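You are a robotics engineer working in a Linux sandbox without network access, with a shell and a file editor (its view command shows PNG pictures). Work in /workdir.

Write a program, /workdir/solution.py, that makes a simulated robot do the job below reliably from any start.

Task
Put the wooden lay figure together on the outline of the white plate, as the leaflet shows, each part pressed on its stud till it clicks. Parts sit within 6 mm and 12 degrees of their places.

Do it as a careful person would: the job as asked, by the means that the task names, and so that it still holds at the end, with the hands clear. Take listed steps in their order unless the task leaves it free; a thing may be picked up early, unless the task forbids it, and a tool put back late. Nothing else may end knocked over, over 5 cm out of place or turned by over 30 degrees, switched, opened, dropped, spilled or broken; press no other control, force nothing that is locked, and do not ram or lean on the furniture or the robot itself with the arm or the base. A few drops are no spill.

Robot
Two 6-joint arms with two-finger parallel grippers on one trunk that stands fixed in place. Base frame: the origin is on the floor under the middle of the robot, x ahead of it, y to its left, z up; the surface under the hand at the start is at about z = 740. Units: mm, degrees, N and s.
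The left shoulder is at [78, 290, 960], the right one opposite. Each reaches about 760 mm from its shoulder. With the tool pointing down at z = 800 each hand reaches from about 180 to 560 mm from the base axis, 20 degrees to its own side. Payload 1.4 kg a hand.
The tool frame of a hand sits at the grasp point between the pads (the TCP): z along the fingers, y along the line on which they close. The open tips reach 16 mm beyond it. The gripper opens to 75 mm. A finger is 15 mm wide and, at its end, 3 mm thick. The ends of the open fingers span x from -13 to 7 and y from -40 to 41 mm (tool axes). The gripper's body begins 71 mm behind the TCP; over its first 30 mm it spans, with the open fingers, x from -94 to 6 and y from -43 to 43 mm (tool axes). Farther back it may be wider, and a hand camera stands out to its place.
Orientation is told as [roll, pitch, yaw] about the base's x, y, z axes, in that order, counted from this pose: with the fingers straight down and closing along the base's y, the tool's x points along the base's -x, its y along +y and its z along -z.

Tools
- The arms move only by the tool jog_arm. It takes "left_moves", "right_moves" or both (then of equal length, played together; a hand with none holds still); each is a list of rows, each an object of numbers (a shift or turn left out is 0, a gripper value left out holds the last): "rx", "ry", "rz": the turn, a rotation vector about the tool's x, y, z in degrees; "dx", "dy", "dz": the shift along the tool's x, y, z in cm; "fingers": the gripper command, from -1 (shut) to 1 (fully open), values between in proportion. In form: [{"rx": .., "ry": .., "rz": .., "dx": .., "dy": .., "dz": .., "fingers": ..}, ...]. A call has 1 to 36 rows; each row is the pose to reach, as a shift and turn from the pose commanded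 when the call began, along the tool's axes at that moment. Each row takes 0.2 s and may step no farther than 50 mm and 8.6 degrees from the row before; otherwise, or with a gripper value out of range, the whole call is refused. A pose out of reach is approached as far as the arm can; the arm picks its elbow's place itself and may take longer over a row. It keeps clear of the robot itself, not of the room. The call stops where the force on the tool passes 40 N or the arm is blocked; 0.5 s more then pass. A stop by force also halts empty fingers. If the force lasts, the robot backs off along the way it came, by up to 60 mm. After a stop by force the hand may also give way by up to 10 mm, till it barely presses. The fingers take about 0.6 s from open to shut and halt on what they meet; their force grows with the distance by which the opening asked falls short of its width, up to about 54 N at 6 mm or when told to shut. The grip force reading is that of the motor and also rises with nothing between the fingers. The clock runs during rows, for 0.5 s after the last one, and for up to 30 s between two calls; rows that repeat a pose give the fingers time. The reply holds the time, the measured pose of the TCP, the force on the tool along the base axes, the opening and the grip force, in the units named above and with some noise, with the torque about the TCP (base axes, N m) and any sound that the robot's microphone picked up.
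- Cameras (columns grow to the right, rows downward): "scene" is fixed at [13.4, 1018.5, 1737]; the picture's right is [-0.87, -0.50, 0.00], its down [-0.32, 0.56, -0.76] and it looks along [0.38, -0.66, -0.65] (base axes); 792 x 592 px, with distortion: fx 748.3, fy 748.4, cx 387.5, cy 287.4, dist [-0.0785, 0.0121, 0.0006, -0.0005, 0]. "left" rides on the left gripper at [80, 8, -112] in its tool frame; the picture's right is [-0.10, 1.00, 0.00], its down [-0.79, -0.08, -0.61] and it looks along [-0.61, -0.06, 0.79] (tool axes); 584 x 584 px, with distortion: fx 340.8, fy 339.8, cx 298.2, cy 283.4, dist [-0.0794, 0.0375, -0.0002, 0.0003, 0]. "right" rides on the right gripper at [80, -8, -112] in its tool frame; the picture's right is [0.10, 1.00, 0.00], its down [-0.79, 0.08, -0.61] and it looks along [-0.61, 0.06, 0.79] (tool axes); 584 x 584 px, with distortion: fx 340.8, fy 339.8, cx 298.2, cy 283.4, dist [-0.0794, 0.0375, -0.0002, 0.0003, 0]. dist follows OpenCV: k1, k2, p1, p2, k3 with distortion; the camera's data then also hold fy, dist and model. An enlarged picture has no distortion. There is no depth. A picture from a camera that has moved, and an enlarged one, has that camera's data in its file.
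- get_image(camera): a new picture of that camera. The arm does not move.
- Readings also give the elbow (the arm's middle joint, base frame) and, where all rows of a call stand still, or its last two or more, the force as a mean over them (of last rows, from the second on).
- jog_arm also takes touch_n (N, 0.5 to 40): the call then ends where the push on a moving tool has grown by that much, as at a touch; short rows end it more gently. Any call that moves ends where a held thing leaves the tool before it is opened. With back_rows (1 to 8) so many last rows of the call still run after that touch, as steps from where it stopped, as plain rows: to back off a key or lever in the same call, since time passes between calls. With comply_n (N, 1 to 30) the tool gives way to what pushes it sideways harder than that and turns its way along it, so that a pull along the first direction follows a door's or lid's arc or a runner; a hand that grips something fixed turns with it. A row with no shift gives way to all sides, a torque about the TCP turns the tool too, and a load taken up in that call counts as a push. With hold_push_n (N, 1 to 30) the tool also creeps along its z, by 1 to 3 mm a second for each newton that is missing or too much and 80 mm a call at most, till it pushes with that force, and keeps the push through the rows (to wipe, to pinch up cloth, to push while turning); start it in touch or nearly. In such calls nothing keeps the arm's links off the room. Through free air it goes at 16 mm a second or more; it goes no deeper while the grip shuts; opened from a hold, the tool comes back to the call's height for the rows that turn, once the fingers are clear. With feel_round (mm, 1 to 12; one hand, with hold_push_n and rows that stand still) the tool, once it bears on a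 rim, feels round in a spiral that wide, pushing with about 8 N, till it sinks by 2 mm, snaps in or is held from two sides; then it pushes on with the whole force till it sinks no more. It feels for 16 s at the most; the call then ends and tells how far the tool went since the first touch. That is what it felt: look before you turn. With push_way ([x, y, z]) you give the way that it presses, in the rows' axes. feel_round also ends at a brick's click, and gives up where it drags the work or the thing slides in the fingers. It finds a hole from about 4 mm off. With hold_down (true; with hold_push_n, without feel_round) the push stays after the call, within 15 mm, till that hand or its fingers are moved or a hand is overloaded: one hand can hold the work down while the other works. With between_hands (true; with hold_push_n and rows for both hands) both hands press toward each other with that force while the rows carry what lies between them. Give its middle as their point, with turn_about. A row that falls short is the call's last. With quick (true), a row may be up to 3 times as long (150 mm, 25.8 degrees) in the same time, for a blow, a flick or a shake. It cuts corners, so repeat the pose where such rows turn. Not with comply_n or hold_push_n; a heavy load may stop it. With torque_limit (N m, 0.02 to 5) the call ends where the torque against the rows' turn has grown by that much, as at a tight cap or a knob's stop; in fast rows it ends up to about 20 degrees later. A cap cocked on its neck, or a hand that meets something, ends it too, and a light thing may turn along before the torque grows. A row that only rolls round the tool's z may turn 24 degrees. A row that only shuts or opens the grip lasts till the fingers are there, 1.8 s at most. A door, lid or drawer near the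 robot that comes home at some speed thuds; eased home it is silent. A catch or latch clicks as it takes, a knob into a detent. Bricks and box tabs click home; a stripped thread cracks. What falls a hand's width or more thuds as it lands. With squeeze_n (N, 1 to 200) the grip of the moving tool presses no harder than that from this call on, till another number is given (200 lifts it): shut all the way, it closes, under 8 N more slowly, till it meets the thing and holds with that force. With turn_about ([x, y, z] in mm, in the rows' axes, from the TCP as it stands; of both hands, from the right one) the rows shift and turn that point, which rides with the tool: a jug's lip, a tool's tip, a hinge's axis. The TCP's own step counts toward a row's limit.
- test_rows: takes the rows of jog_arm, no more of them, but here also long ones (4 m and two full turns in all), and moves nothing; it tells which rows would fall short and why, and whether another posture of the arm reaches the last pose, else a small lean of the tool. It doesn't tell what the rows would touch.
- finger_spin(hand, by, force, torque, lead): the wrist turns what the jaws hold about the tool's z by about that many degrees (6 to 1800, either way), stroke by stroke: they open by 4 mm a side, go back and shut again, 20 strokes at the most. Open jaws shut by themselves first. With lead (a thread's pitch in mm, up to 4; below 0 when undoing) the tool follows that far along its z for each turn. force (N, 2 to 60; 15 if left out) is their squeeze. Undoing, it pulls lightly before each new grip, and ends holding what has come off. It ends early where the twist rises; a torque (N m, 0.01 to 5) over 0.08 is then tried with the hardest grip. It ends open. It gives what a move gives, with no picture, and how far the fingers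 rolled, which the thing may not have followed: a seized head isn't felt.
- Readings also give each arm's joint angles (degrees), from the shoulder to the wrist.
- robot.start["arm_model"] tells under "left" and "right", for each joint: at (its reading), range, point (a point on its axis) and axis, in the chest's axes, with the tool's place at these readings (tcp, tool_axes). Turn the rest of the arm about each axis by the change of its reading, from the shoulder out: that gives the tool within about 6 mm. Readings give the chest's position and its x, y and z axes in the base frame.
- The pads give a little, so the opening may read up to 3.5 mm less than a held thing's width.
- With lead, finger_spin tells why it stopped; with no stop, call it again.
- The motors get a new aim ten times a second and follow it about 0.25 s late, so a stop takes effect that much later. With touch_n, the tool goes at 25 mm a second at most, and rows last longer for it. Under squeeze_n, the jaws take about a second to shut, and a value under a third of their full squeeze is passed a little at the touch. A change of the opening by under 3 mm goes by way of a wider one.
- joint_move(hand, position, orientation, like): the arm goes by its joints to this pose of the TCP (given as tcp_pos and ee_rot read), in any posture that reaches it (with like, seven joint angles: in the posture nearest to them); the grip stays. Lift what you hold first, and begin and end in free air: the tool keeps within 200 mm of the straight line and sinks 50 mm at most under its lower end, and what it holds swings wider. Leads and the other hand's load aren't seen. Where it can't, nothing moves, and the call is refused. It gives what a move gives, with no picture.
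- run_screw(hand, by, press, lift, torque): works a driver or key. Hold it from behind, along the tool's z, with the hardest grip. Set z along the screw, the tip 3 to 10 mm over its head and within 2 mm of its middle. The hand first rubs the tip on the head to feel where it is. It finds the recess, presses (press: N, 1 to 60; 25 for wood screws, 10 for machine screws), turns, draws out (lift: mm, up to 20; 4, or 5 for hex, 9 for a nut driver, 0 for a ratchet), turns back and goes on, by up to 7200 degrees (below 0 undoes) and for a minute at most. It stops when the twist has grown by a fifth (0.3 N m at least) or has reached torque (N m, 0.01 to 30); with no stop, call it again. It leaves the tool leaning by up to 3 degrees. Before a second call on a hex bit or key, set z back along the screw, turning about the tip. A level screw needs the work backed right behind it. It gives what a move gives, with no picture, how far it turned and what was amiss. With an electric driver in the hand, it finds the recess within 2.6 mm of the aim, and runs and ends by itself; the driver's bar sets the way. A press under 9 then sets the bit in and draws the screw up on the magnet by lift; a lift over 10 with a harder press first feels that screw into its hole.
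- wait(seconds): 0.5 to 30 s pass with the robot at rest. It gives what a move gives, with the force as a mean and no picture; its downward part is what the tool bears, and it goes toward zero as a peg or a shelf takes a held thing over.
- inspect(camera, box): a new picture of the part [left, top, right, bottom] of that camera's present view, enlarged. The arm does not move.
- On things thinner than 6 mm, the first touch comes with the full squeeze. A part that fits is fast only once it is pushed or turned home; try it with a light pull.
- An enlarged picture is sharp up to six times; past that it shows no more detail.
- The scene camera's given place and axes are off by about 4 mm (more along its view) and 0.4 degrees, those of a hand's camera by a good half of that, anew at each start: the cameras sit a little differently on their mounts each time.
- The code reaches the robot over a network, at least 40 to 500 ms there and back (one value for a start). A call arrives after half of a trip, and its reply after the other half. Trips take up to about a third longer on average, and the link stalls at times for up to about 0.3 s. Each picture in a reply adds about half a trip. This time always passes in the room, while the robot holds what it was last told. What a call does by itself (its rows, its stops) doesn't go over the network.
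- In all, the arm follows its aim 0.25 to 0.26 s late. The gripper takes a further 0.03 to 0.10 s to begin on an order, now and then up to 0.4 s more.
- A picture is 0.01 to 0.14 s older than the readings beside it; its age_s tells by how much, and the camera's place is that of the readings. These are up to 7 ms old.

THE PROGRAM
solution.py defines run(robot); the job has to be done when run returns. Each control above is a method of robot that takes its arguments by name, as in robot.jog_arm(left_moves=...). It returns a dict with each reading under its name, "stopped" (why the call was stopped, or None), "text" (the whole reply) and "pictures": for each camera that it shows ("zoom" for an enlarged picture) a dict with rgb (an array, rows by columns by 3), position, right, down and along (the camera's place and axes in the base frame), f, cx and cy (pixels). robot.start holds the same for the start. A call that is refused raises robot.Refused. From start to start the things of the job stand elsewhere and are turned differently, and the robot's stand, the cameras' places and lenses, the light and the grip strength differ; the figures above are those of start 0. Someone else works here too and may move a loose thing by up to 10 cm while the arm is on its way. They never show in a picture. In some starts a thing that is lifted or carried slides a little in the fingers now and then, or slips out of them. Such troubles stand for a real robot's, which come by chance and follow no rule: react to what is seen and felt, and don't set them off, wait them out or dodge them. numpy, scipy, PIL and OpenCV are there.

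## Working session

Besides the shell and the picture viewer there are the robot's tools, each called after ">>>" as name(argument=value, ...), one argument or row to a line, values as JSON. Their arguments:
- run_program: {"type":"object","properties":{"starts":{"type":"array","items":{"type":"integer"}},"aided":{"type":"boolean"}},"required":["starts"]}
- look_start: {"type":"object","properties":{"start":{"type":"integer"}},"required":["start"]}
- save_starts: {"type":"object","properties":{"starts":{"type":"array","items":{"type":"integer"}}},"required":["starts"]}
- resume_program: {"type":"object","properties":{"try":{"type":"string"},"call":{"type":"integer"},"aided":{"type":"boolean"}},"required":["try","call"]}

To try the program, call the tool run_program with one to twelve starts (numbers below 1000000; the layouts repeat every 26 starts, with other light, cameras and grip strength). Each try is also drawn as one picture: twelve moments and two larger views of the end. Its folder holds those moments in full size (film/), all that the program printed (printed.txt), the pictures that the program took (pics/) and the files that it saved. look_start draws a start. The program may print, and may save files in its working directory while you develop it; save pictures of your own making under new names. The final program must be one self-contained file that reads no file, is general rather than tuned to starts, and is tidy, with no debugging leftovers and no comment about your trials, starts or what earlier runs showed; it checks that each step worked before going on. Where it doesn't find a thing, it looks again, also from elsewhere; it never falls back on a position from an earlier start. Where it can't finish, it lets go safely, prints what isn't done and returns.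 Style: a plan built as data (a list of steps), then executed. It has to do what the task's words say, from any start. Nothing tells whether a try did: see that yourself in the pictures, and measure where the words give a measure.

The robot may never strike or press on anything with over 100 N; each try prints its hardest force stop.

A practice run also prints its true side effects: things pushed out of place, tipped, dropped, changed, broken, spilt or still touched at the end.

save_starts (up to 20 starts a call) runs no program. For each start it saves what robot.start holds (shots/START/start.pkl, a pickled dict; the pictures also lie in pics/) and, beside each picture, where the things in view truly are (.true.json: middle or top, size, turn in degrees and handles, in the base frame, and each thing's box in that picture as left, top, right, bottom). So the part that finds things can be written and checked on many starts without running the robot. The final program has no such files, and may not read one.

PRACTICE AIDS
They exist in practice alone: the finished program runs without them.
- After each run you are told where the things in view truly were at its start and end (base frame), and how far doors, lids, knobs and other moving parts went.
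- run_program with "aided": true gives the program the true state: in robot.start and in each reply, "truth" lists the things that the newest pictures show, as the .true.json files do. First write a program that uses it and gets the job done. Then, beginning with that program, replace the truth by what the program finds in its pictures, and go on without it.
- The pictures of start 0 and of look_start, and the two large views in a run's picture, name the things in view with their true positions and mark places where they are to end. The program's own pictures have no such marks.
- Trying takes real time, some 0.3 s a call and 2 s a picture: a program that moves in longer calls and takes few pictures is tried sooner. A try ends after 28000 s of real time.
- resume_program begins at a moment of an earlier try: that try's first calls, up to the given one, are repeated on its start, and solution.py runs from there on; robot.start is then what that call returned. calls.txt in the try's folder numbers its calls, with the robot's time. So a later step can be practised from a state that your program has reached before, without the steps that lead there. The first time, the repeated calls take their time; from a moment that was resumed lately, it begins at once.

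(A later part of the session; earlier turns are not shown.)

```bash
cd /workdir && python tmp/far.py; cat src/c_arm.py
```

```text
runs/044_start153/ck/03_0180.pkl [ 777.8 -338.2  740.6] 24.945118148692643 stud [ 750.6 -350.8  740.7] board edge off 15.016901738616525 fault [ 0.2  0.4  0.  -2.6  1.4 -1.6  0.   0.  -0.   0.6  0.5 -0.   0.  -0.8  0.3  3.6  4.1  0.6  0.1  0.  -0.1  0.4  0.4 -0.4]
  tip [-25.9  -1.5  14.7] lean 53 yaw -20 w 5.9 slack 3.1 stretch 508.5 own [1 0 0] rel [0 0 0] sunk -1.2 cost inf 33.4
  tip [-25.7  -0.8  14.7] lean 53 yaw -10 w 5.9 slack -2.0 stretch 515.9 own [1 2 1] rel [5 5 5] sunk -1.5 cost inf inf
  tip [-25.7  -0.8  13.3] lean 53 yaw -10 w 5.9 slack -2.0 stretch 515.9 own [1 1 0] rel [0 0 0] sunk -0.1 cost inf inf
  tip [-25.9  -1.5  14.5] lean 50 yaw -20 w 5.9 slack -3.9 stretch 518.5 own [1 0 0] rel [5 5 5] sunk -9.2 cost inf inf
  tip [-25.7  -0.8  14.5] lean 50 yaw -10 w 5.9 slack -8.6 stretch 525.4 own [1 2 1] rel [5 5 5] sunk -9.4 cost inf inf
  tip [-25.7  -0.8  13.1] lean 50 yaw -10 w 5.9 slack -8.7 stretch 525.5 own [1 1 0] rel [5 5 5] sunk -8.0 cost inf inf
  tip [-25.6  -0.   14.7] lean 53 yaw -0 w 5.9 slack -10.5 stretch 528.2 own [1 3 3] rel [5 5 5] sunk -1.8 cost inf inf
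  tip [-25.6  -0.   13.3] lean 53 yaw -0 w 5.9 slack -10.5 stretch 528.2 own [1 3 3] rel [0 0 0] sunk -0.4 cost inf inf
  tip [-25.6  -0.    6.7] lean 53 yaw -0 w 16.0 slack -10.7 stretch 528.4 own [1 2 2] rel [0 0 0] sunk 6.2 cost inf inf
  tip [-25.7  -0.   14.5] lean 50 yaw -0 w 5.9 slack -16.8 stretch 537.1 own [1 3 3] rel [5 5 5] sunk -9.7 cost inf inf
runs/044_start127/ck/03_0180.pkl [ 771.1 -336.8  741.4] 24.583272954309482 stud [ 743.8 -349.3  741.5] board edge off 14.184353088749276 fault [ 0.1  0.4  0.  -2.7  1.5 -1.5  0.   0.  -0.   0.6  0.5 -0.  -0.  -0.9  0.  -0.3  6.9  1.2  0.1 -0.  -0.1  0.2  0.3 -0.3]
  tip [-25.9  -1.5  14.7] lean 53 yaw -20 w 5.9 slack 3.0 stretch 508.6 own [1 0 0] rel [5 5 5] sunk -2.1 cost 26.0 33.4
  tip [-25.7  -0.8  14.7] lean 53 yaw -10 w 5.9 slack -2.1 stretch 515.9 own [1 2 1] rel [5 5 5] sunk -2.4 cost inf inf
  tip [-25.7  -0.8  13.3] lean 53 yaw -10 w 5.9 slack -2.1 stretch 516.0 own [1 1 0] rel [0 0 0] sunk -1.0 cost inf inf
  tip [-25.9  -1.5  14.5] lean 50 yaw -20 w 5.9 slack -4.0 stretch 518.5 own [1 0 0] rel [5 5 5] sunk -10.1 cost inf inf
  tip [-25.7  -0.8  14.5] lean 50 yaw -10 w 5.9 slack -8.7 stretch 525.5 own [1 2 1] rel [5 5 5] sunk -10.4 cost inf inf
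  tip [-25.7  -0.8  13.1] lean 50 yaw -10 w 5.9 slack -8.7 stretch 525.5 own [1 1 0] rel [5 5 5] sunk -9.0 cost inf inf
  tip [-25.6  -0.   14.7] lean 53 yaw -0 w 5.9 slack -10.6 stretch 528.3 own [1 3 3] rel [5 5 5] sunk -2.8 cost inf inf
  tip [-25.6  -0.   13.3] lean 53 yaw -0 w 5.9 slack -10.6 stretch 528.3 own [1 3 3] rel [5 5 5] sunk -1.4 cost inf inf
  tip [-25.6  -0.    6.7] lean 53 yaw -0 w 16.0 slack -10.7 stretch 528.5 own [1 2 2] rel [0 0 0] sunk 5.2 cost inf inf
  tip [-25.7  -0.   14.5] lean 50 yaw -0 w 5.9 slack -16.9 stretch 537.3 own [1 3 3] rel [5 5 5] sunk -10.6 cost inf inf
runs/041_start49/ck/03_0245.pkl [ 778.8 -345.8  740.8] 24.709773395816754 stud [ 751.5 -358.3  740.9] board edge off 14.324726678606908 fault [ 0.1 -0.   0.8 -3.1  1.4 -1.4  0.   0.  -0.   0.6  0.5 -0.   0.1 -0.6  0.3  5.7 -2.9  1.7  0.1 -0.  -0.1  0.6  0.6 -0.6]
  tip [-25.9  -1.5  14.7] lean 53 yaw -20 w 5.9 slack 4.5 stretch 507.6 own [1 0 0] rel [5 5 5] sunk -1.4 cost 24.4 32.1
  tip [-25.7  -0.8  14.7] lean 53 yaw -10 w 5.9 slack -0.5 stretch 514.5 own [1 2 1] rel [5 5 5] sunk -1.8 cost inf inf
  tip [-25.7  -0.8  13.3] lean 53 yaw -10 w 5.9 slack -0.5 stretch 514.6 own [1 1 0] rel [0 0 0] sunk -0.4 cost inf inf
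  tip [-25.9  -1.5  14.5] lean 50 yaw -20 w 5.9 slack -2.4 stretch 516.8 own [1 0 0] rel [5 5 5] sunk -9.4 cost inf inf
  tip [-25.7  -0.8  14.5] lean 50 yaw -10 w 5.9 slack -7.2 stretch 523.8 own [1 2 1] rel [5 5 5] sunk -9.7 cost inf inf
  tip [-25.7  -0.8  13.1] lean 50 yaw -10 w 5.9 slack -7.2 stretch 523.8 own [1 1 0] rel [5 5 5] sunk -8.3 cost inf inf
  tip [-25.6  -0.   14.7] lean 53 yaw -0 w 5.9 slack -9.0 stretch 526.5 own [1 3 3] rel [5 5 5] sunk -2.2 cost inf inf
  tip [-25.6  -0.   13.3] lean 53 yaw -0 w 5.9 slack -9.0 stretch 526.5 own [1 3 3] rel [0 0 0] sunk -0.8 cost inf inf
  tip [-25.6  -0.    6.7] lean 53 yaw -0 w 16.0 slack -9.2 stretch 526.7 own [1 2 2] rel [0 0 0] sunk 5.8 cost inf inf
  tip [-25.7  -0.   14.5] lean 50 yaw -0 w 5.9 slack -15.3 stretch 535.4 own [1 3 3] rel [5 5 5] sunk -10.0 cost inf inf
runs/040_start75/ck/03_0178.pkl [ 761.1 -343.5  739.5] 24.504946481733484 stud [ 733.8 -356.   739.5] board edge off 17.661699510334188 fault [ 0.3  0.3  0.  -2.8  1.4 -1.7  0.   0.   0.1  0.6  0.5 -0.   0.1 -0.8 -0.2 -9.5  2.9  2.1  0.1 -0.2 -0.1  0.8  0.2 -0.6]
  tip [-25.9  -1.5  14.7] lean 53 yaw -20 w 5.9 slack 1.9 stretch 511.4 own [1 0 0] rel [0 0 0] sunk -0.7 cost inf 34.4
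  tip [-25.7  -0.8  14.7] lean 53 yaw -10 w 5.9 slack -3.2 stretch 518.6 own [1 2 1] rel [0 0 0] sunk -0.7 cost inf inf
  tip [-25.7  -0.8  13.3] lean 53 yaw -10 w 5.9 slack -3.2 stretch 518.6 own [1 1 0] rel [0 0 0] sunk 0.7 cost inf inf
  tip [-25.9  -1.5  14.5] lean 50 yaw -20 w 5.9 slack -5.0 stretch 521.2 own [1 0 0] rel [5 5 5] sunk -8.6 cost inf inf
  tip [-25.7  -0.8  14.5] lean 50 yaw -10 w 5.9 slack -9.8 stretch 528.2 own [1 2 1] rel [5 5 5] sunk -8.6 cost inf inf
  tip [-25.7  -0.8  13.1] lean 50 yaw -10 w 5.9 slack -9.8 stretch 528.2 own [1 1 0] rel [5 5 5] sunk -7.2 cost inf inf
  tip [-25.6  -0.   14.7] lean 53 yaw -0 w 5.9 slack -11.8 stretch 530.9 own [1 3 3] rel [0 0 0] sunk -0.6 cost inf inf
  tip [-25.6  -0.   13.3] lean 53 yaw -0 w 5.9 slack -11.8 stretch 530.9 own [1 3 3] rel [0 0 0] sunk 0.8 cost inf inf
  tip [-25.6  -0.    6.7] lean 53 yaw -0 w 16.0 slack -11.9 stretch 531.1 own [1 2 2] rel [0 0 0] sunk 7.4 cost inf inf
  tip [-25.7  -0.   14.5] lean 50 yaw -0 w 5.9 slack -18.0 stretch 539.9 own [1 3 3] rel [5 5 5] sunk -8.5 cost inf inf
# ------------------------------------------------------------------------------------- the arms and grippers

SIDE = {"left": 1, "right": -1}
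DOWN = np.diag([-1., 1, -1])  # the tool's axes at roll, pitch and yaw 0
UPPER_ARM, FOREARM, ELBOW_OFFSET, WRIST_LINK, HAND_LENGTH, HAND_OFFSET = 264.04, 252.21, 13.76, 74.05, 166.28, 44.0
JOINT_RANGE = np.array([[-148, 68], [-88, 118], [2, 175], [-88, 88], [2, 178], [-118, 118]])  # the first ends at the trunk
FULL_STRETCH = 512.5  # from shoulder to wrist, with the elbow still safely bent
FULL_OPENING, FINGER_TIP = 75.0, 16.0


def joints_for(hand, T):
    """Joint angles and the stretch from shoulder to wrist for tool poses."""
    s, x, z = SIDE[hand], T[..., :3, 0], T[..., :3, 2]
    wrist = T[..., :3, 3] - HAND_LENGTH * z - HAND_OFFSET * x - [60, 300 * s, 960]
    bearing = np.arctan2(wrist[..., 1], wrist[..., 0])
    out = np.stack([np.cos(bearing), np.sin(bearing), 0 * bearing], -1)
    pitch = np.arctan2((z * out).sum(-1), z[..., 2]) % (2 * np.pi)
    r = np.hypot(wrist[..., 0], wrist[..., 1]) - 20 - WRIST_LINK * np.sin(pitch)
    h = wrist[..., 2] - WRIST_LINK * np.cos(pitch)
    stretch = np.hypot(r, h)
    bend = np.arccos(np.clip((stretch ** 2 - UPPER_ARM ** 2 - FOREARM ** 2) / (2 * UPPER_ARM * FOREARM), -1, 1))
    lift = np.arctan2(r, h) - np.arctan2(FOREARM * np.sin(bend), UPPER_ARM + FOREARM * np.cos(bend))
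    swing = np.arcsin(np.clip((z * np.cross(Z, out)).sum(-1), -1, 1))
    x0 = np.cos(pitch)[..., None] * out - np.sin(pitch)[..., None] * Z
    roll = np.arctan2((x * np.cross(z, x0)).sum(-1), (x * x0).sum(-1))
    q = np.degrees(np.stack([-s * bearing, lift, bend, pitch - lift - bend, s * swing, -s * roll], -1))
    return q + [0, 0, ELBOW_OFFSET, -ELBOW_OFFSET, 90, 0], stretch


def tool_for(hand, q):
    s = SIDE[hand]
    R = turn(-s * q[0] * Z)
    p = np.array([60, 300 * s, 960]) + 20 * R[:, 0]
    for angle, length in ((q[1], UPPER_ARM), (q[2] - ELBOW_OFFSET, FOREARM), (q[3] + ELBOW_OFFSET, WRIST_LINK)):
        R = R @ turn(angle * Y)
        p = p + length * R[:, 2]
    R = R @ turn(-s * (q[4] - 90) * X) @ turn(-s * q[5] * Z)
    return pose(R, p + HAND_LENGTH * R[:, 2] + HAND_OFFSET * R[:, 0])


def drawn_in(hand, T):
    """Tool poses, moved towards the shoulder where they would overstretch the arm."""
    q, stretch = joints_for(hand, T)
    return shifted(T, -(stretch - FULL_STRETCH).clip(0)[:, None] * (turn(np.outer(-SIDE[hand] * q[:, 0], Z)) @ X))


def off_trunk(hand, T):
    """How far the camera and the wrist keep from the robot's own trunk and shoulder, for tool poses."""
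    camera, wrist = apply(T, [92, 0, -120]), apply(T, [-41, 0, -60])
    return np.min([(camera[..., ::2] - [172, 877]).max(-1), (wrist[..., ::2] - [229, 916]).max(-1),
                   norm(camera[..., :2] - [60, 300 * SIDE[hand]], axis=-1) - 61], axis=0)


def read_tool(reading, hand):
    R = Rotation.from_euler("xyz", reading[hand + "_ee_rot"], degrees=True).as_matrix() @ DOWN
    return pose(R, reading[hand + "_tcp_pos"])


# A finger in sections: z, x from and to, and the inner and outer face counted from the pad.
FINGER = np.array([[16, -4, 6.5, 0, 2.8], [-12, -31, 6.5, .3, 7.5], [-36, -56, 6.5, .8, 16.5], [-54, -94, 6.5, 1, 23.5],
                   [-72, -96, 6.5, 1, 25]])


def finger_piece(opening, side, sections):
    return np.array([[x, side * (opening / 2 + y), z] for z, x0, x1, y0, y1 in sections for x in (x0, x1) for y in (y0, y1)])


@lru_cache(maxsize=None)
def gripper_shape(opening):
    fingers = [finger_piece(opening, side, sections) for side in (-1, 1) for sections in (FINGER[:2], FINGER[1:])]
    return Shape([prism([(-96, -46), (-96, 46), (8, -46), (8, 46)], -101, -66)] + fingers)


def finger_tips(opening):
    """The ends of the fingers, with only their outline against the background to go by."""
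    tips = Shape([finger_piece(opening, side, FINGER[:2]) for side in (-1, 1)])
    free = tips.edge[:, 2] > FINGER[1, 0] + .5
    tips.edge, tips.owner, tips.sharp = tips.edge[free], tips.owner[free], np.zeros(free.sum(), bool)
    return tips


@lru_cache(maxsize=None)
def gripper_points(opening):
    """Points along the edges of the fingers, and with some room to spare round the gripper's body and camera."""
    z = np.r_[16:-12:-2.5, -12:-70:-5]
    x0, x1, y0, y1 = (np.interp(-z, -FINGER[:, 0], FINGER[:, i]) for i in (1, 2, 3, 4))
    spare = np.interp(-z, [0, 60], [0, 4])
    edges = [np.c_[x, side * (opening / 2 + y), z] for side in (-1, 1) for x in (x0 - spare, x1 + spare) for y in (y0, y1 + spare)]
    tips = [[1.2, side * (opening / 2 + y), FINGER_TIP] for side in (-1, 1) for y in FINGER[0, 3:]]
    body = along(np.array([[-100, -49, -64], [10, -49, -64], [10, 49, -64], [-100, 49, -64.]]), 10)[0]
    camera = [[x, y, z] for x, z in ((62, -96), (94, -100), (108, -118), (84, -140)) for y in (-30, -10, 10, 30)]
    wrist = [[x, y, z] for x in (-50, 90) for y in (-48, 0, 48) for z in (-135, -200)]
    return np.vstack(edges + [tips, body, camera, wrist])


def outside_gripper(points, opening):
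    """How far the nearest of each set of points keeps from the gripper, its camera and its wrist."""
    rear = Solid(prism([(-100, -49), (-100, 49), (105, -49), (105, 49)], -200, -88))
    return np.min([solid.depth(points).min(-1) for solid in [rear, *gripper_shape(opening).solids]], axis=0)
```

```bash
cd /workdir && cat src/k_job.py; cat tmp/driver_solution.py; cat dev/drive.py
```

```text
# ---------------------------------------------------------------------------------------------------- the job

WORK_DISTANCE, LONGEST_PULL = 462., 180.  # where the plate's stud is best for the arms; what still leaves it well on the board
NEAR_ENOUGH = np.array([5., 10.])  # of a part's place and its heading, with some to spare
WEAK_JOINTS = {"waist": 1., "chest": .7, "neck": .08, "head": .06, "pelvis": .06}  # how readily they pop open under strain
PRESS_OPENING = 7.  # the fingertips then stand on an eye, to both sides of its hole
FAILED_RECKONING = ValueError, IndexError, cv2.error  # what a fit or a plan with nothing to go by ends in


def lineage(name):
    """The part, the one that it is pressed onto, and so on down to the plate."""
    return [name, *lineage(PARTS[name].parent)] if name else []


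def marks(name, T):
    """The eye and the middle of a part."""
    return apply(T, [[0, 0, 0], PARTS[name].middle * [1, 1, 0]])


class Job(Hands):
    def __init__(self, robot):
        super().__init__(robot)
        self.snaps_before = {}  # for each part, how many snaps had been heard when it was set on its stud

    def look_at_seat(self, arm, name):
        """Measures the held part against the figure; tells whether it showed, and whether the figure did."""
        view, sharp = self.look_at_load(arm, [apply(self.plate @ self.seat_of(name), ring((0, 0), 30, 8))], 40)
        return sharp, self.sight_plate(arm, view, 4)

    def seating(self, name):
        """The cost of seating the load as it is held, the roll to do it at, how far short to let go and how far to open."""
        held = Grasps.held(self.load, (2, 3, 3.5))
        costs, rolls, openings = held.rate_seat(self.busy, self.plate @ self.seat_of(name), self.relief(), .5)
        k = (costs + 2 * held.cost).argmin()
        return costs[k], rolls[k], held.cost[k], openings[k]

    def thread(self, name):
        """Slips the held part's eye over its stud, to just short of its seat; gives the opening to let go with, or None."""
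        arm, part = self.busy, PARTS[name]
        rise, mouth = (STUD_TOP - EYE_BOTTOM, EYE_BOTTOM * Z) if part.parent else (PLATE_STUD_TOP, 0 * Z)

        def seat():
            return self.plate @ self.seat_of(name) @ seat_roll(roll)

        def miss(height):
            return apply(seat(), mouth) + height * Z - apply(self.load.at(arm), mouth)

        cost, roll = self.seating(name)[:2]
        if not np.isfinite(cost):
            return None
        view = self.carry(arm, seat(), rise + 24)
        if not self.sight_plate(arm, view, 10, 1.5):
            self.find_plate_again(arm)
            view = self.carry(arm, seat(), rise + 24)
        if part.parent:
            self.refit_placed(view, part.parent, .04)
        unclear = 0
        for _ in range(4):
            cost, roll, short, opening = self.seating(name)
            if not np.isfinite(cost):
                break
            arm.line(*(shifted(seat() @ self.load.tool, (rise + above) * Z) for above in (8, 4)), pace=7)
            for k, within in enumerate((.35, .45, .5, .55, .65, .8)):
                sharp, sighted = self.look_at_seat(arm, name)
                unclear += not sharp
                target, point = shifted(seat() @ self.load.tool, (rise + 2) * Z), apply(inv(self.load.tool), mouth)
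                if unclear > 2 or sharp and (sighted or k) and arm.settle(target, within, point, 0):
                    break
                arm.settle(target, .6, point, 1 if k else 2) if norm(miss(rise + 2)[:2]) > .6 else arm.settle(target, 0, point, 1)
            if unclear > 2:
                break
            arm.nudge(miss(short)[2] * Z, pace=1.5)
            self.look_at_seat(arm, name)
            if -miss(0)[2] < rise - 2.6 and norm(miss(0)[:2]) < 2.5 or self.clicked(name):
                return opening
            arm.nudge(miss(rise + 12)[2] * Z)
        return None

    def insert(self, name):
        """Sets the held part on its stud and lets go, or else puts it down again."""
        arm, part = self.busy, PARTS[name]
        self.snaps_before[name] = self.sounds.count("snap")
        opening = self.thread(name)
        if opening is None:
            self.misses.append((name, self.load.tool))
            self.put_down()
            return self.measure_figure(lineage(part.parent)[:1])
        seat = self.plate @ self.seat_of(name)
        self.let_go(arm, opening, level_pose(*seat[:3, 3], heading(self.load.at(arm))))
        view = arm.look_at(apply(seat, part.corners), 70)
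        self.sight_plate(arm, view, 4, .5)
        self.placed[name] = inv(self.plate) @ self.loose.pop(name)
        if self.refit_placed(view, name) and gap(self.placed[name], self.seat_of(name))[0] < 2.2 or self.clicked(name):
            return
        del self.placed[name]
        self.search(name, apply(seat, part.middle))
        if (np.array(gap(self.loose[name], self.plate @ self.seat_of(name))) < [3, 20]).all():
            self.placed[name] = level_pose(*self.seat_of(name)[:3, 3], heading(inv(self.plate) @ self.loose.pop(name)))

    def move_limb(self, name, T):
        """Notes a new pose for a part of the figure; the parts that are on it go along."""
        change = T @ inv(self.placed[name])
        for other in self.placed:
            if name in lineage(other):
                self.placed[other] = change @ self.placed[other]

    def refit_placed(self, view, name, play=.5):
        """Measures where a part of the figure lies, its eye having that much play, and tells whether it shows there."""
        part, T = PARTS[name], self.plate @ self.placed[name]
        options = dict(pivot=np.zeros(3), others=self.things(name))
        fit = view.fit([(part, HERE)], T, (.3, .3, 4, play, play, .1), (12, 8, 6, 4, 3, 2, 2), **options)
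        if fit.share < .6 and fit.seen > 60:
            fit = max(fit, view.search([(part, HERE)], T, (2, 2, 10, 4 * play, 4 * play, 1), 40, .6, **options), key=lambda f: f.share)
        if fit.share < .48 or fit.seen < 100:
            return False
        T = inv(self.plate) @ fit.T
        T = level_pose(*T[:2, 3], 0, heading(T))
        if norm(apply(T, part.length * X) - apply(self.placed[name], part.length * X)) > 1.5:
            self.move_limb(name, T)
        self.placed[name] = T
        return True

    def clicked(self, name):
        return self.sounds.count("snap") > self.snaps_before[name]

    def open_joints(self):
        """How many of the figure's joints aren't fast, going by their sounds."""
        return len(self.placed) - self.sounds.count("snap") + self.sounds.count("pop")

    def press(self, name, force):
        """Presses a part down at its eye with the fingertips, till it clicks or bears that force; tells whether it is down."""
        part, relief, T = PARTS[name], self.relief(), self.plate @ self.placed[name]
        top = part.skin[norm(part.skin[:, :2], axis=1) < 3, 2].max()
        tips = np.array([T @ pinch(top * Z, yaw, lean, .3) for yaw in range(0, 360, 15) for lean in LEANS])
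        cost = 12 * (1 - tips[:, 2, 2] ** 2) + ROOM_COST[relief.room(apply(shifted(tips, 2.5 * Z), gripper_points(PRESS_OPENING)))] / 2
        costs = [cost + reach_cost(arm.slack(tips) - 2) + (3 - np.einsum("nij,ij->n", tips[:, :3, :3], arm.tool[:3, :3])) / 4
                 + 1.5 * (arm is not self.busy) for arm in self.arms]
        a, k = np.unravel_index(np.argmin(costs), np.shape(costs))
        arm, grasp = self.arms[a], inv(T) @ tips[k]
        self.travel(arm, shifted(tips[k], 22 * Z), PRESS_OPENING)
        self.sight_plate(arm, arm.look_at(apply(T, ring((0, 0), 60, 0)), 20), 6, .5)
        target = self.plate @ self.placed[name] @ grasp
        arm.line(shifted(target, 9 * Z), shifted(target, 5 * Z), pace=7)
        arm.settle(shifted(target, 5 * Z), 1, FINGER_TIP * Z, 2)
        snaps, free = self.sounds.count("snap"), arm.force[2]
        for step in (target[2, 3] - arm.tool[2, 3] - 1.5, -2, -2, -2, -2, -3, -3, -3):
            if not arm.nudge(step * Z, pace=2) or self.sounds.count("snap") > snaps or arm.force[2] - free > force:
                break
        down = abs(arm.tool[2, 3] - target[2, 3]) < 4
        arm.jog([shifted(arm.read, rise * Z) for rise in (6, 14, 26, 40, 48, 48)], FULL_OPENING, after=4)
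        self.sounds += ["pop"] * -self.open_joints()  # a click too many tells of a pop that went unheard
        view = arm.look_at(apply(T, part.corners), 70)
        self.sight_plate(arm, view, 4, .5)
        self.refit_placed(view, name)
        return down

    def fasten(self, strained=None):
        """Presses the joints that are likeliest to have popped open, till as many have clicked again.

        Once each joint has borne two presses since it was last strained, the missing clicks have gone unheard.
        """
        weakness = {name: WEAK_JOINTS.get(PARTS[name].kind, .02) for name in self.placed}
        doubts, borne = {name: weak + 1.5 * (name == strained) for name, weak in weakness.items()}, dict.fromkeys(weakness, 0)
        proud = 0
        for _ in range(120):
            doubtful = [name for name in doubts if borne[name] < 2]
            if not doubtful:
                self.sounds += ["snap"] * self.open_joints()
            if self.open_joints() <= 0:
                return
            name, pops = max(doubtful, key=doubts.get), self.sounds.count("pop")
            down = self.press(name, 14 if borne[name] else 9)
            borne[name], proud = borne[name] + down, proud + (not down)
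            if proud > 8:
                break
            doubts[name] *= .15
            if self.sounds.count("pop") > pops:
                for other, weak in weakness.items():
                    doubts[other] += weak * (.2 if other == name else 1) + .5 * (other == PARTS[name].parent)
                    if weak > .5 or other in lineage(name)[:2]:
                        borne[other] = 0
        raise Setback("a joint that popped open doesn't click again")

    def off_outline(self, name):
        """How far a part is from its place, and by what angle."""
        part, T = PARTS[name], self.placed[name]
        return np.array([norm(marks(name, T) - marks(name, part.seat), axis=1).max(), gap(T, part.seat)[1]])

    def measure_figure(self, names):
        """Looks at parts of the figure from above and gives those that don't show in their places."""
        unseen = list(names)
        for x in (20, -130, 150):
            below = [n for n in unseen if abs(apply(self.placed[n], PARTS[n].middle)[0] - x) < 85]
            if below:
                arm = self.view_from_above(apply(self.plate, x * X), 270, row=165)
                view = arm.look_at(apply(self.plate, prism([(x - 110, -105), (x + 110, 105), (x - 110, 105), (x + 110, -105)], 0, 0)), 0)
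                self.sight_plate(arm, view, 8, 1, bare_first=True)
                unseen = [n for n in unseen if not (n in below and self.refit_placed(view, n))]
        return unseen

    def best_turn(self, name):
        """The joint whose turning does most to bring a part and those that go along to their places, and the angle."""
        options = []
        for joint in lineage(name):
            limb, eye = [n for n in self.placed if joint in lineage(n)], self.placed[joint][:3, 3]
            now = np.vstack([marks(n, self.placed[n]) for n in limb]) - eye
            due = np.vstack([marks(n, PARTS[n].seat) for n in limb]) - eye
            angle = np.degrees(np.arctan2(np.cross(now, due)[:, 2].sum(), (now * due).sum()))
            options.append((norm(now - due) ** 2 - norm(now @ turn(angle * Z).T - due) ** 2, joint, angle))
        return max(options)[1:]

    def turn_joint(self, joint, angle):
        """Swings a part of the figure about its eye, with all that is on it."""
        handle = "wooden chest" if PARTS[joint].kind == "waist" and "wooden chest" in self.placed else joint
        T, grasps = self.plate @ self.placed[handle], grasps_of(PARTS[handle])
        costs, openings = self.grasp_costs(handle, grasps, T)
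        lever = norm(apply(self.placed[handle], grasps.T[:, :3, 3])[:, :2] - self.placed[joint][:2, 3], axis=1)
        a, k = np.unravel_index((costs + 20 * np.isinf(grasps.seat_cost) - lever / 15).argmin(), costs.shape)
        if not np.isfinite(costs[a, k]):
            raise Setback(f"there is no way to grasp the {handle}")
        arm = self.arms[a]
        self.travel(arm, shifted(T @ grasps.T[k], HOVER * Z), openings[a, k])
        self.sight_plate(arm, arm.look_at(apply(T, PARTS[handle].corners), 70), 6, .5)
        self.close_on(arm, handle, self.plate @ self.placed[handle], grasps[k], openings[a, k])
        eye, start, stiff = apply(self.plate, self.placed[joint][:3, 3]), arm.tool, self.open_joints() <= 0

        def swing(to):
            goal = turned_about(eye, turn(to * Z)) @ start
            for _ in range(3):
                miss = twist_between(arm.tool, goal) * [0, 0, 1, 1, 1, 0]
                if norm(miss[3:]) < .5 and abs(miss[2]) < .5 or not arm.jog(steps(arm.read, twisted(arm.read, miss), 1.5)):
                    break

        for beyond in (0, 3, 6):  # a joint that is fast springs back unless it has given way
            swing(angle + beyond * np.sign(angle))
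            if not stiff or self.open_joints() > 0:
                break
        swing(angle)
        arm.grip(openings[a, k])
        arm.nudge(38 * Z, pace=12)
        self.move_limb(joint, turned_about(self.placed[joint][:3, 3], turn(angle * Z)) @ self.placed[joint])
        view = arm.look_at(apply(T, PARTS[handle].corners), 70)
        self.sight_plate(arm, view, 4, .5)
        self.refit_placed(view, joint)

    def straighten(self, strained=None):
        """Makes all joints fast, beginning with a strained one, and turns back what has come off the outline.

        Gives the parts that don't show in their places.
        """
        for _ in range(8):
            self.fasten(strained)
            unseen = self.measure_figure(self.placed)
            name = max(self.placed, key=lambda n: (self.off_outline(n) / NEAR_ENOUGH).max())
            if (self.off_outline(name) < NEAR_ENOUGH).all() and self.open_joints() <= 0:
                return unseen
            strained, angle = self.best_turn(name)
            self.turn_joint(strained, angle)
        raise Setback("the figure doesn't stay on its outline")

    def find_plate_again(self, arm):
        for distance, reach in ((230, 20), (400, 110)):
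            self.view_from_above(self.plate[:3, 3], distance, arm, 170)
            view = arm.look(np.array([.1, 0, .9, .8]) * arm.lens[2])
            if self.load:
                self.refit_load(arm, view)
            if self.sight_plate(arm, view, reach, reach / 3):
                return
        raise Setback("the plate is not where it was")

    def work_place(self):
        frame = self.bench.frame
        return shifted(frame, -X * np.clip(frame[0, 3] - WORK_DISTANCE, 0, LONGEST_PULL))

    def in_the_way(self):
        later = self.work_place()
< truncated lines 279-339 >
...ny():
            self.straighten(PARTS[name].parent)

    def clear_seat(self, name):
        """Moves the loose parts that lie where the named one is to go."""
        outline = apply(self.plate @ self.seat_of(name), PARTS[name].corners[::3])[:, None, :2]
        for other, T in list(self.loose.items()):
            if other != name and norm(outline - apply(T, PARTS[other].corners[::3])[:, :2], axis=2).min() < 14:
                self.pick(other, self.plate)
                self.put_down(self.plate)

    def press_home(self, name):
        """Lines up a part that has been set on its stud and presses till it clicks.

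        One that stays silent counts as loose again, unless it is right down and no look-alike: then it may have clicked unheard.
        """
        down = False
        for _ in range(2):
            angle = wrapped(heading(self.seat_of(name)) - heading(self.placed[name]))
            if not self.clicked(name) and abs(angle) > min(5, np.degrees(2.5 / PARTS[name].length)):
                self.turn_joint(name, angle)
            if not self.clicked(name):
                down = self.press(name, 16)
        if not self.clicked(name):
            T = self.placed.pop(name)
            self.identify(apply(self.plate @ T, PARTS[name].middle), 0)
            if down and name in self.loose and gap(T, self.seat_of(name))[0] < 2.2 and gap(self.loose[name], self.plate @ T)[0] < 4:
                self.placed[name] = T
                del self.loose[name]
        return name in self.placed

    def check_figure(self):
        if unseen := self.straighten():
            raise Setback(f"the {unseen[0]} doesn't show in its place")

    def push_plate_back(self):
        """Pushes the plate's near edge with the ends of the open fingers till it lies where it did."""
        home = self.bench.frame if self.bench else self.plate
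        near = -np.sign(home[0, 1])
        edge = [PLATE_CORNERS[:, 0].mean(), PLATE_CORNERS[1 + (near > 0), 1] + 3 * near, -4.3]
        pushes = np.array([pinch(edge, -90 * near, lean) for lean in (20, 30, 35, 40, 45)])
        befores = shifted(pushes, 10 * near * Y)
        for _ in range(5):
            if gap(home, self.plate)[0] < 15:
                return
            costs = [reach_cost(arm.slack(self.plate @ befores)) + reach_cost(arm.slack(home @ pushes)) + [20, 9, 5, 2, 0]
                     for arm in self.arms]  # the flatter the fingers lie, the less their tips dip under the load
            a, k = np.unravel_index(np.argmin(costs), np.shape(costs))
            arm, push, before = self.arms[a], pushes[k], befores[k]
            self.travel(arm, shifted(self.plate @ before, 40 * Z), FULL_OPENING)
            self.sight_plate(arm, arm.look(), 8, 1)
            arm.line(self.plate @ before, pace=10)
            arm.settle(self.plate @ before, 1, FINGER_TIP * Z, 3)
            start, sounds = self.plate, len(self.sounds)
            for share in np.linspace(0, 1, int(gap(start, home)[0] / 16) + 2):
                target = blend(start, home, share) @ push
                moved = arm.line(target, pace=6)
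                miss = apply(target, FINGER_TIP * Z) - apply(arm.tool, FINGER_TIP * Z)
                if not moved or norm(miss) > 11 or abs(miss[2]) > 3.3 or len(self.sounds) > sounds:
                    break  # the fingers have caught on the board, or are about to ride up on the plate
            self.belief.place_plate(arm.tool @ inv(push), 5)
            arm.line(arm.tool @ inv(push) @ before, shifted(arm.tool @ inv(push) @ before, 50 * Z))
            self.find_plate_again(arm)
        raise Setback("the plate doesn't go back")

    def secure_figure(self):
        """Mends the figure if a joint has popped open since it was checked."""
        if self.open_joints() > 0:
            self.check_figure()

    def withdraw(self):
        """Takes the hands clear of the work."""
        if self.busy:
            self.park(self.busy)

    def attempt(self, step, *arguments):
        """Carries out a step, starting afresh with empty hands after a setback; gives what stood in its way, if anything."""
        setbacks = []
        while len(setbacks) < 20 and not any(setbacks.count(s) > 5 for s in setbacks):
            try:
                self.free_hands()
                getattr(self, step)(*arguments)
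                return None
            except (Setback, self.robot.Refused, *FAILED_RECKONING) as setback:
                setbacks.append(str(setback))
                print(f"Setback: {setback}.")
        return setbacks[-1]


# A step is a method of Job and its arguments.  The closing steps are taken even where the figure can't be finished.
BUILDING = [("look_round",), ("clear_the_way",), ("pull_plate",), *(("assemble", name) for name in PARTS),
            ("check_figure",), ("push_plate_back",), ("secure_figure",)]
CLOSING = [("push_plate_back",), ("withdraw",)]


def run(robot):
    job = Job(robot)
    for k, step in enumerate(BUILDING):
        if trouble := job.attempt(*step):
            print(f"Not done, because {trouble}:", ", ".join(" ".join(left) for left in BUILDING[k:]))
            break
    for step in CLOSING:
        if trouble := job.attempt(*step):
            print(f"Not done, because {trouble}:", *step)
    print(f"{len(job.placed)} of {len(PARTS)} parts are on their studs; {max(job.open_joints(), 0)} of them didn't click.")
import sys,os; sys.path.insert(0,'/workdir/dev')
from drive import *
def run(robot):
    drive(robot,cap=50)
from aid import *
import aid, traceback, functools, sys, resource
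CLOCK=[time.time()]; JOB=[None]; PIC=[0]
def log(*a): print('[%d %4.0f]'%(JOB[0].robot.n if JOB[0] else 0,time.time()-CLOCK[0]),*a,flush=True)
def wrap(cls,name,after=None,before=None):
    f=getattr(cls,name)
    @functools.wraps(f)
    def g(s,*a,**k):
        if before: before(s,*a,**k)
        r=f(s,*a,**k)
        if after: after(s,r,*a,**k)
        return r
    setattr(cls,name,g)
def keep(view,items,name):
    PIC[0]+=1; os.makedirs('dbg',exist_ok=True); cv2.imwrite('dbg/%04d_%s.jpg'%(JOB[0].robot.n,name.replace(' ','_')),overlay(view,items),[1,88])
    nm=lambda sh:getattr(sh,'name','plate' if sh is PLATE else 'gripper')
    with open('fits.pkl','ab') as f: pickle.dump(dict(n=JOB[0].robot.n,tag=name,f=view.f,centre=view.centre,cam=view.T,width=JOB[0].busy and JOB[0].busy.width,blind=[(nm(a),b) for a,b in view.blind],
        group=[(nm(a),b) for a,b in items[0][0]],T=items[0][1],others=[(nm(a),b) for a,b in (items[0][2] if len(items[0])>2 else [])],png=cv2.imencode('.jpg',view.rgb[:,:,::-1],[1,97])[1]),f)
LAST={}
wrap(View,'fit',lambda s,r,*a,**k:LAST.setdefault('fits',[]).append(r))
def best():
    f=max(LAST.pop('fits',[Fit(I4,0,0,0)]),key=lambda f:f.share); return '%.2f/%.0f'%(f.share,f.seen)
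def clear(*a,**k): LAST.pop('fits',None)
def b_sight(s,arm,view,*a,**k): clear(); LAST['rel']=inv(s.plate)@arm.tool
def a_sight(s,r,arm,view,*a,**k):
    log('   sight',arm.hand[0],r,best(),twist_between(LAST['rel'],inv(s.plate)@arm.tool))
    if not r or k.get('bare_first'): keep(view,[([(PLATE,I4)]+[(PARTS[n],T) for n,T in s.placed.items()],s.plate)],'sight')
wrap(World,'sight_plate',a_sight,b_sight)
def a_refit(s,r,view,name,T,*a):
    log('   refit',name,best(),None if r is None else twist_between(T,r)); keep(view,[([(PARTS[name],I4)],T if r is None else r)],'refit_'+name)
wrap(World,'refit',a_refit,clear)
def b_load(s,*a,**k): clear(); LAST['G']=s.load.tool
def a_load(s,r,arm,view,*a):
    log('   load',r,best(),twist_between(I4,LAST['G']@inv(s.load.tool))); b=view.blind.pop(); keep(view,[([(s.load.part,I4)],view.T@b[1])],'load_'+s.load.part.name); view.blind.append(b)
wrap(World,'refit_load',a_load,b_load)
def b_pl(s,view,name,*a): clear(); LAST['P']=s.placed[name]
def a_pl(s,r,view,name,*a):
    d=twist_between(LAST['P'],s.placed[name])[2:5]; log('   placed',name,r,best(),d,'off',np.array(s.off_outline(name)))
    if not r or abs(d).max()>1.2: keep(view,[([(PARTS[name],I4)],s.plate@s.placed[name],s.things(name))],'placed_'+name)
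wrap(Job,'refit_placed',a_pl,b_pl)
def a_study(s,r,spot,names,*a):
    o=sorted(r,key=lambda k:-r[k].score); log('   study',spot.round(),[(k,round(float(r[k].share),2),round(float(r[k].score),2),int(tilt(r[k].T))) for k in o[:2]])
wrap(World,'study',a_study)
def a_plan(s,r,name,later=None):
    arm,g,o,lim=r; T=s.loose[name]; tip=apply(g.T,[1.2,0,16])
    log(' plan',name,arm.hand,'at',T[:3,3].round(),'tilt %.0f'%tilt(T),'tip',tip,'lean %.0f'%np.degrees(np.arcsin(-g.T[2,0])),'w %.1f open %.1f cost %.1f'%(g.width,o,g.cost),'slack %.0f'%arm.slack(T@g.T),'direct' if lim else 'staged')
wrap(Job,'pick_plan',a_plan)
wrap(Job,'put_down_plan',lambda s,r,*a,**k:log('   spot cost %.1f'%r[0],None if r[1] is None else r[1][:3,3].round()))
wrap(Job,'seating',lambda s,r,name:log('   seating',np.array(r)))
wrap(Job,'insert',lambda s,r,name,*a:log(' inserted',name,name in s.placed,'open',s.open_joints(),'of',len(s.placed)),lambda s,name,*a:log(' insert',name,s.busy.hand,'slack %.0f'%s.busy.slack(s.plate@s.seat_of(name)@s.load.tool)))
RNG=np.random.default_rng()
def b_press(s,name,force): LAST['press']=[]; LAST['s0']=len(s.sounds); LAST['new']=not s.clicked(name)
def a_press(s,r,name,force): log(' pressed',name,s.busy.hand,'style',1,'new' if LAST['new'] else 'again','limit',force,'heard','+'.join(s.sounds[LAST['s0']:]) or '-','open',s.open_joints(),'steps',LAST.pop('press'),'down',r)
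wrap(Job,'press',a_press,b_press)
def b_nudge(s,by,**k): LAST['z0']=s.read[2,3]; LAST['f0']=s.force[2]
wrap(Arm,'nudge',lambda s,r,by,**k:'press' in LAST and LAST['press'].append(('%.1f '%LAST['f0'] if not LAST['press'] else '')+'%.1f/%.1f/%.1f'%(-by[2],LAST['z0']-s.read[2,3],s.force[2])),b_nudge)
wrap(World,'search',None,lambda s,name,near:log(' SEARCH',name,near.round()))
wrap(Arm,'grip',lambda s,r,o,**k:log('   grip %.1f -> %.1f'%(o,s.width),s.force,'aim',twist_between(s.read,s.aim)))
def a_seat(s,r,arm,n):
    mouth=EYE_BOTTOM*Z*bool(PARTS[n].parent); S=s.plate@s.seat_of(n); T=s.load.at(arm)
    log('     EYE',apply(T,mouth)-apply(S,mouth),'turn',twist_between(S,T)[:3]@S[:3,:3],'F',arm.force,r)
wrap(Job,'look_at_seat',a_seat)
wrap(Job,'hand_over',lambda s,r,g:log(' handed over'),lambda s,g:log(' HANDOVER',s.load.part.name))
wrap(Job,'slide',lambda s,r,n,arm,tool,at,way:log(' SLID',n,LAST['from'].round(),'to',apply(s.loose[n],PARTS[n].middle).round(),'tilt %.0f hd %.0f'%(tilt(s.loose[n]),heading(s.loose[n])),'at',at,'way',way,'tip',apply(tool,16*Z),'z',(100*tool[:3,2]).round()),lambda s,n,*a:LAST.update({'from':apply(s.loose[n],PARTS[n].middle)}))
wrap(Job,'unload',None,lambda s:log(' UNLOAD'))
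wrap(Job,'turn_joint',lambda s,r,n,a:log(' turned',n,s.off_outline(n),'heading off %.1f'%wrapped(heading(s.placed[n])-heading(PARTS[n].seat))),lambda s,n,a:log(' TURN JOINT',n,'by %.1f'%a,s.off_outline(n),'heading off %.1f'%wrapped(heading(s.placed[n])-heading(PARTS[n].seat))))
wrap(Job,'measure_figure',lambda s,r,n:log(' figure: unseen',r,'off',np.array([s.off_outline(n)[0] for n in s.placed])))
NOTES=[]
def noted(e,*a): Exception.__init__(e,*a); log('SETBACK',e); NOTES.append('%d %s'%(JOB[0].robot.n,e))
Setback.__init__=noted; PLAN=BUILDING+CLOSING
wrap(Arm,'find_fingers',lambda s,r:log('   fingers',r,best(),(s.mount@inv(s.camera))[:3,3]),clear)
class Late(Exception): pass
def late(*a,**k):
    if time.time()-CLOCK[0]>LAST['cap']: raise Late()
wrap(World,'travel',None,late)
def twist_test(s,joint,angle):
    if not LAST.get(joint): LAST[joint]=1; s.turn_joint(joint,angle); s.fasten(joint)
    s.straighten()
Job.twist_test=twist_test
def checkpoint(job,i):
    robot=job.robot; job.robot=None
    for a in job.arms: a.robot=None; a.reply=None
    os.makedirs('ck',exist_ok=True)
    st=dict(vars(job)); st['belief']=vars(job.belief); st['bench']=job.bench and vars(job.bench); st['busy']=job.busy and job.arms.index(job.busy)
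    st['arms']=[{k:v for k,v in vars(a).items() if k not in('belief','sounds')} for a in job.arms]; st['load']=None
    pickle.dump((st,i,robot.n),open('ck/%02d_%04d.pkl'%(i,robot.n),'wb'))
    job.robot=robot
    for a in job.arms: a.robot=robot
def restore(robot,path):
    st,i,n=pickle.load(open(path,'rb')); job=Job.__new__(Job); vars(job).update(st); job.robot=robot; robot.n=n
    job.belief=Belief(); vars(job.belief).update(st['belief'])
    job.bench=Bench.__new__(Bench); vars(job.bench).update(st['bench']); job.arms=[]
    r=robot.wait(seconds=.5)
    for d in st['arms']:
        a=Arm.__new__(Arm); vars(a).update(d); a.robot,a.belief,a.sounds=robot,job.belief,job.sounds; a.take(r); job.arms.append(a)
    job.busy=None if st['busy'] is None else job.arms[st['busy']]; job.load=st['load'] and (PARTS[st['load'][0]],st['load'][1])
    return job,i
def a_listen(s,r,reply):
    if LAST.get('deaf') and s.sounds.count('snap')>=LAST['deaf']:
        s.sounds.remove('snap'); LAST['deaf']=0; log(' DEAF to a snap'); NOTES.append('%d deaf'%JOB[0].robot.n)
wrap(Arm,'listen',a_listen)
def drive(robot,resume=None,stop=None,plan=None,style=None,cap=75,deaf=0):
    LAST['deaf']=deaf
    robot=Spy(robot); CLOCK[0]=time.time(); out=open('log.txt','w'); real=sys.stdout; sys.stdout=out; notes=NOTES; notes.clear(); LAST['cap']=60*cap; LAST['style']=style
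    job,first=restore(robot,resume) if resume else (Job(robot),0); JOB[0]=job
    try:
        for i,(step,*args) in list(enumerate(plan or PLAN))[first:stop]:
            if i: checkpoint(job,i)
            log('STEP',i,step,args)
            if job.attempt(step,*args): notes.append('GAVE UP'); [job.attempt(*c) for c in CLOSING if (step,) not in CLOSING]; break
    except Late: notes.append('LATE')
    except Exception: traceback.print_exc(file=out); notes.append(traceback.format_exc()[-300:])
    out.flush(); sys.stdout=real
    off=np.array([job.off_outline(n) for n in job.placed] or [[0,0]]).max(0)
    print('step %d placed %d open %d snaps %d pops %d off %.1f mm %.1f deg calls %d real %.0f cpu %.0f mem %d'%(i,len(job.placed),job.open_joints(),job.sounds.count('snap'),job.sounds.count('pop'),*off,robot.n,time.time()-CLOCK[0],time.process_time(),resource.getrusage(0).ru_maxrss//1024),*notes[:8],sep=' | ')
    return job
import load; load.FAILED_RECKONING=()
_jog=Arm.jog
def dropping_jog(s,path,opening=None,after=0):
    job=JOB[0]
    if LAST.get('drops') and job.load and job.busy is s and sys._getframe(2).f_code.co_name=='travel' and 'hand_over' not in [f.name for f in traceback.extract_stack()]:
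        name=job.load.part.name
        if name not in LAST['dropped'] and s.width>3:
            LAST['dropped'].add(name)
            if RNG.random()<LAST['drops'] and len(path)>2:
                k=RNG.integers(1,len(path)); _jog(s,path[:k]); log(' DROP',name,apply(job.load.at(s),job.load.part.middle).round())
                _jog(s,[s.read]*2,s.width+RNG.uniform(3,8)); _jog(s,[s.read]*3,0)
                return _jog(s,path[k:])
    return _jog(s,path,opening,after)
Arm.jog=dropping_jog; LAST['dropped']=set()
```

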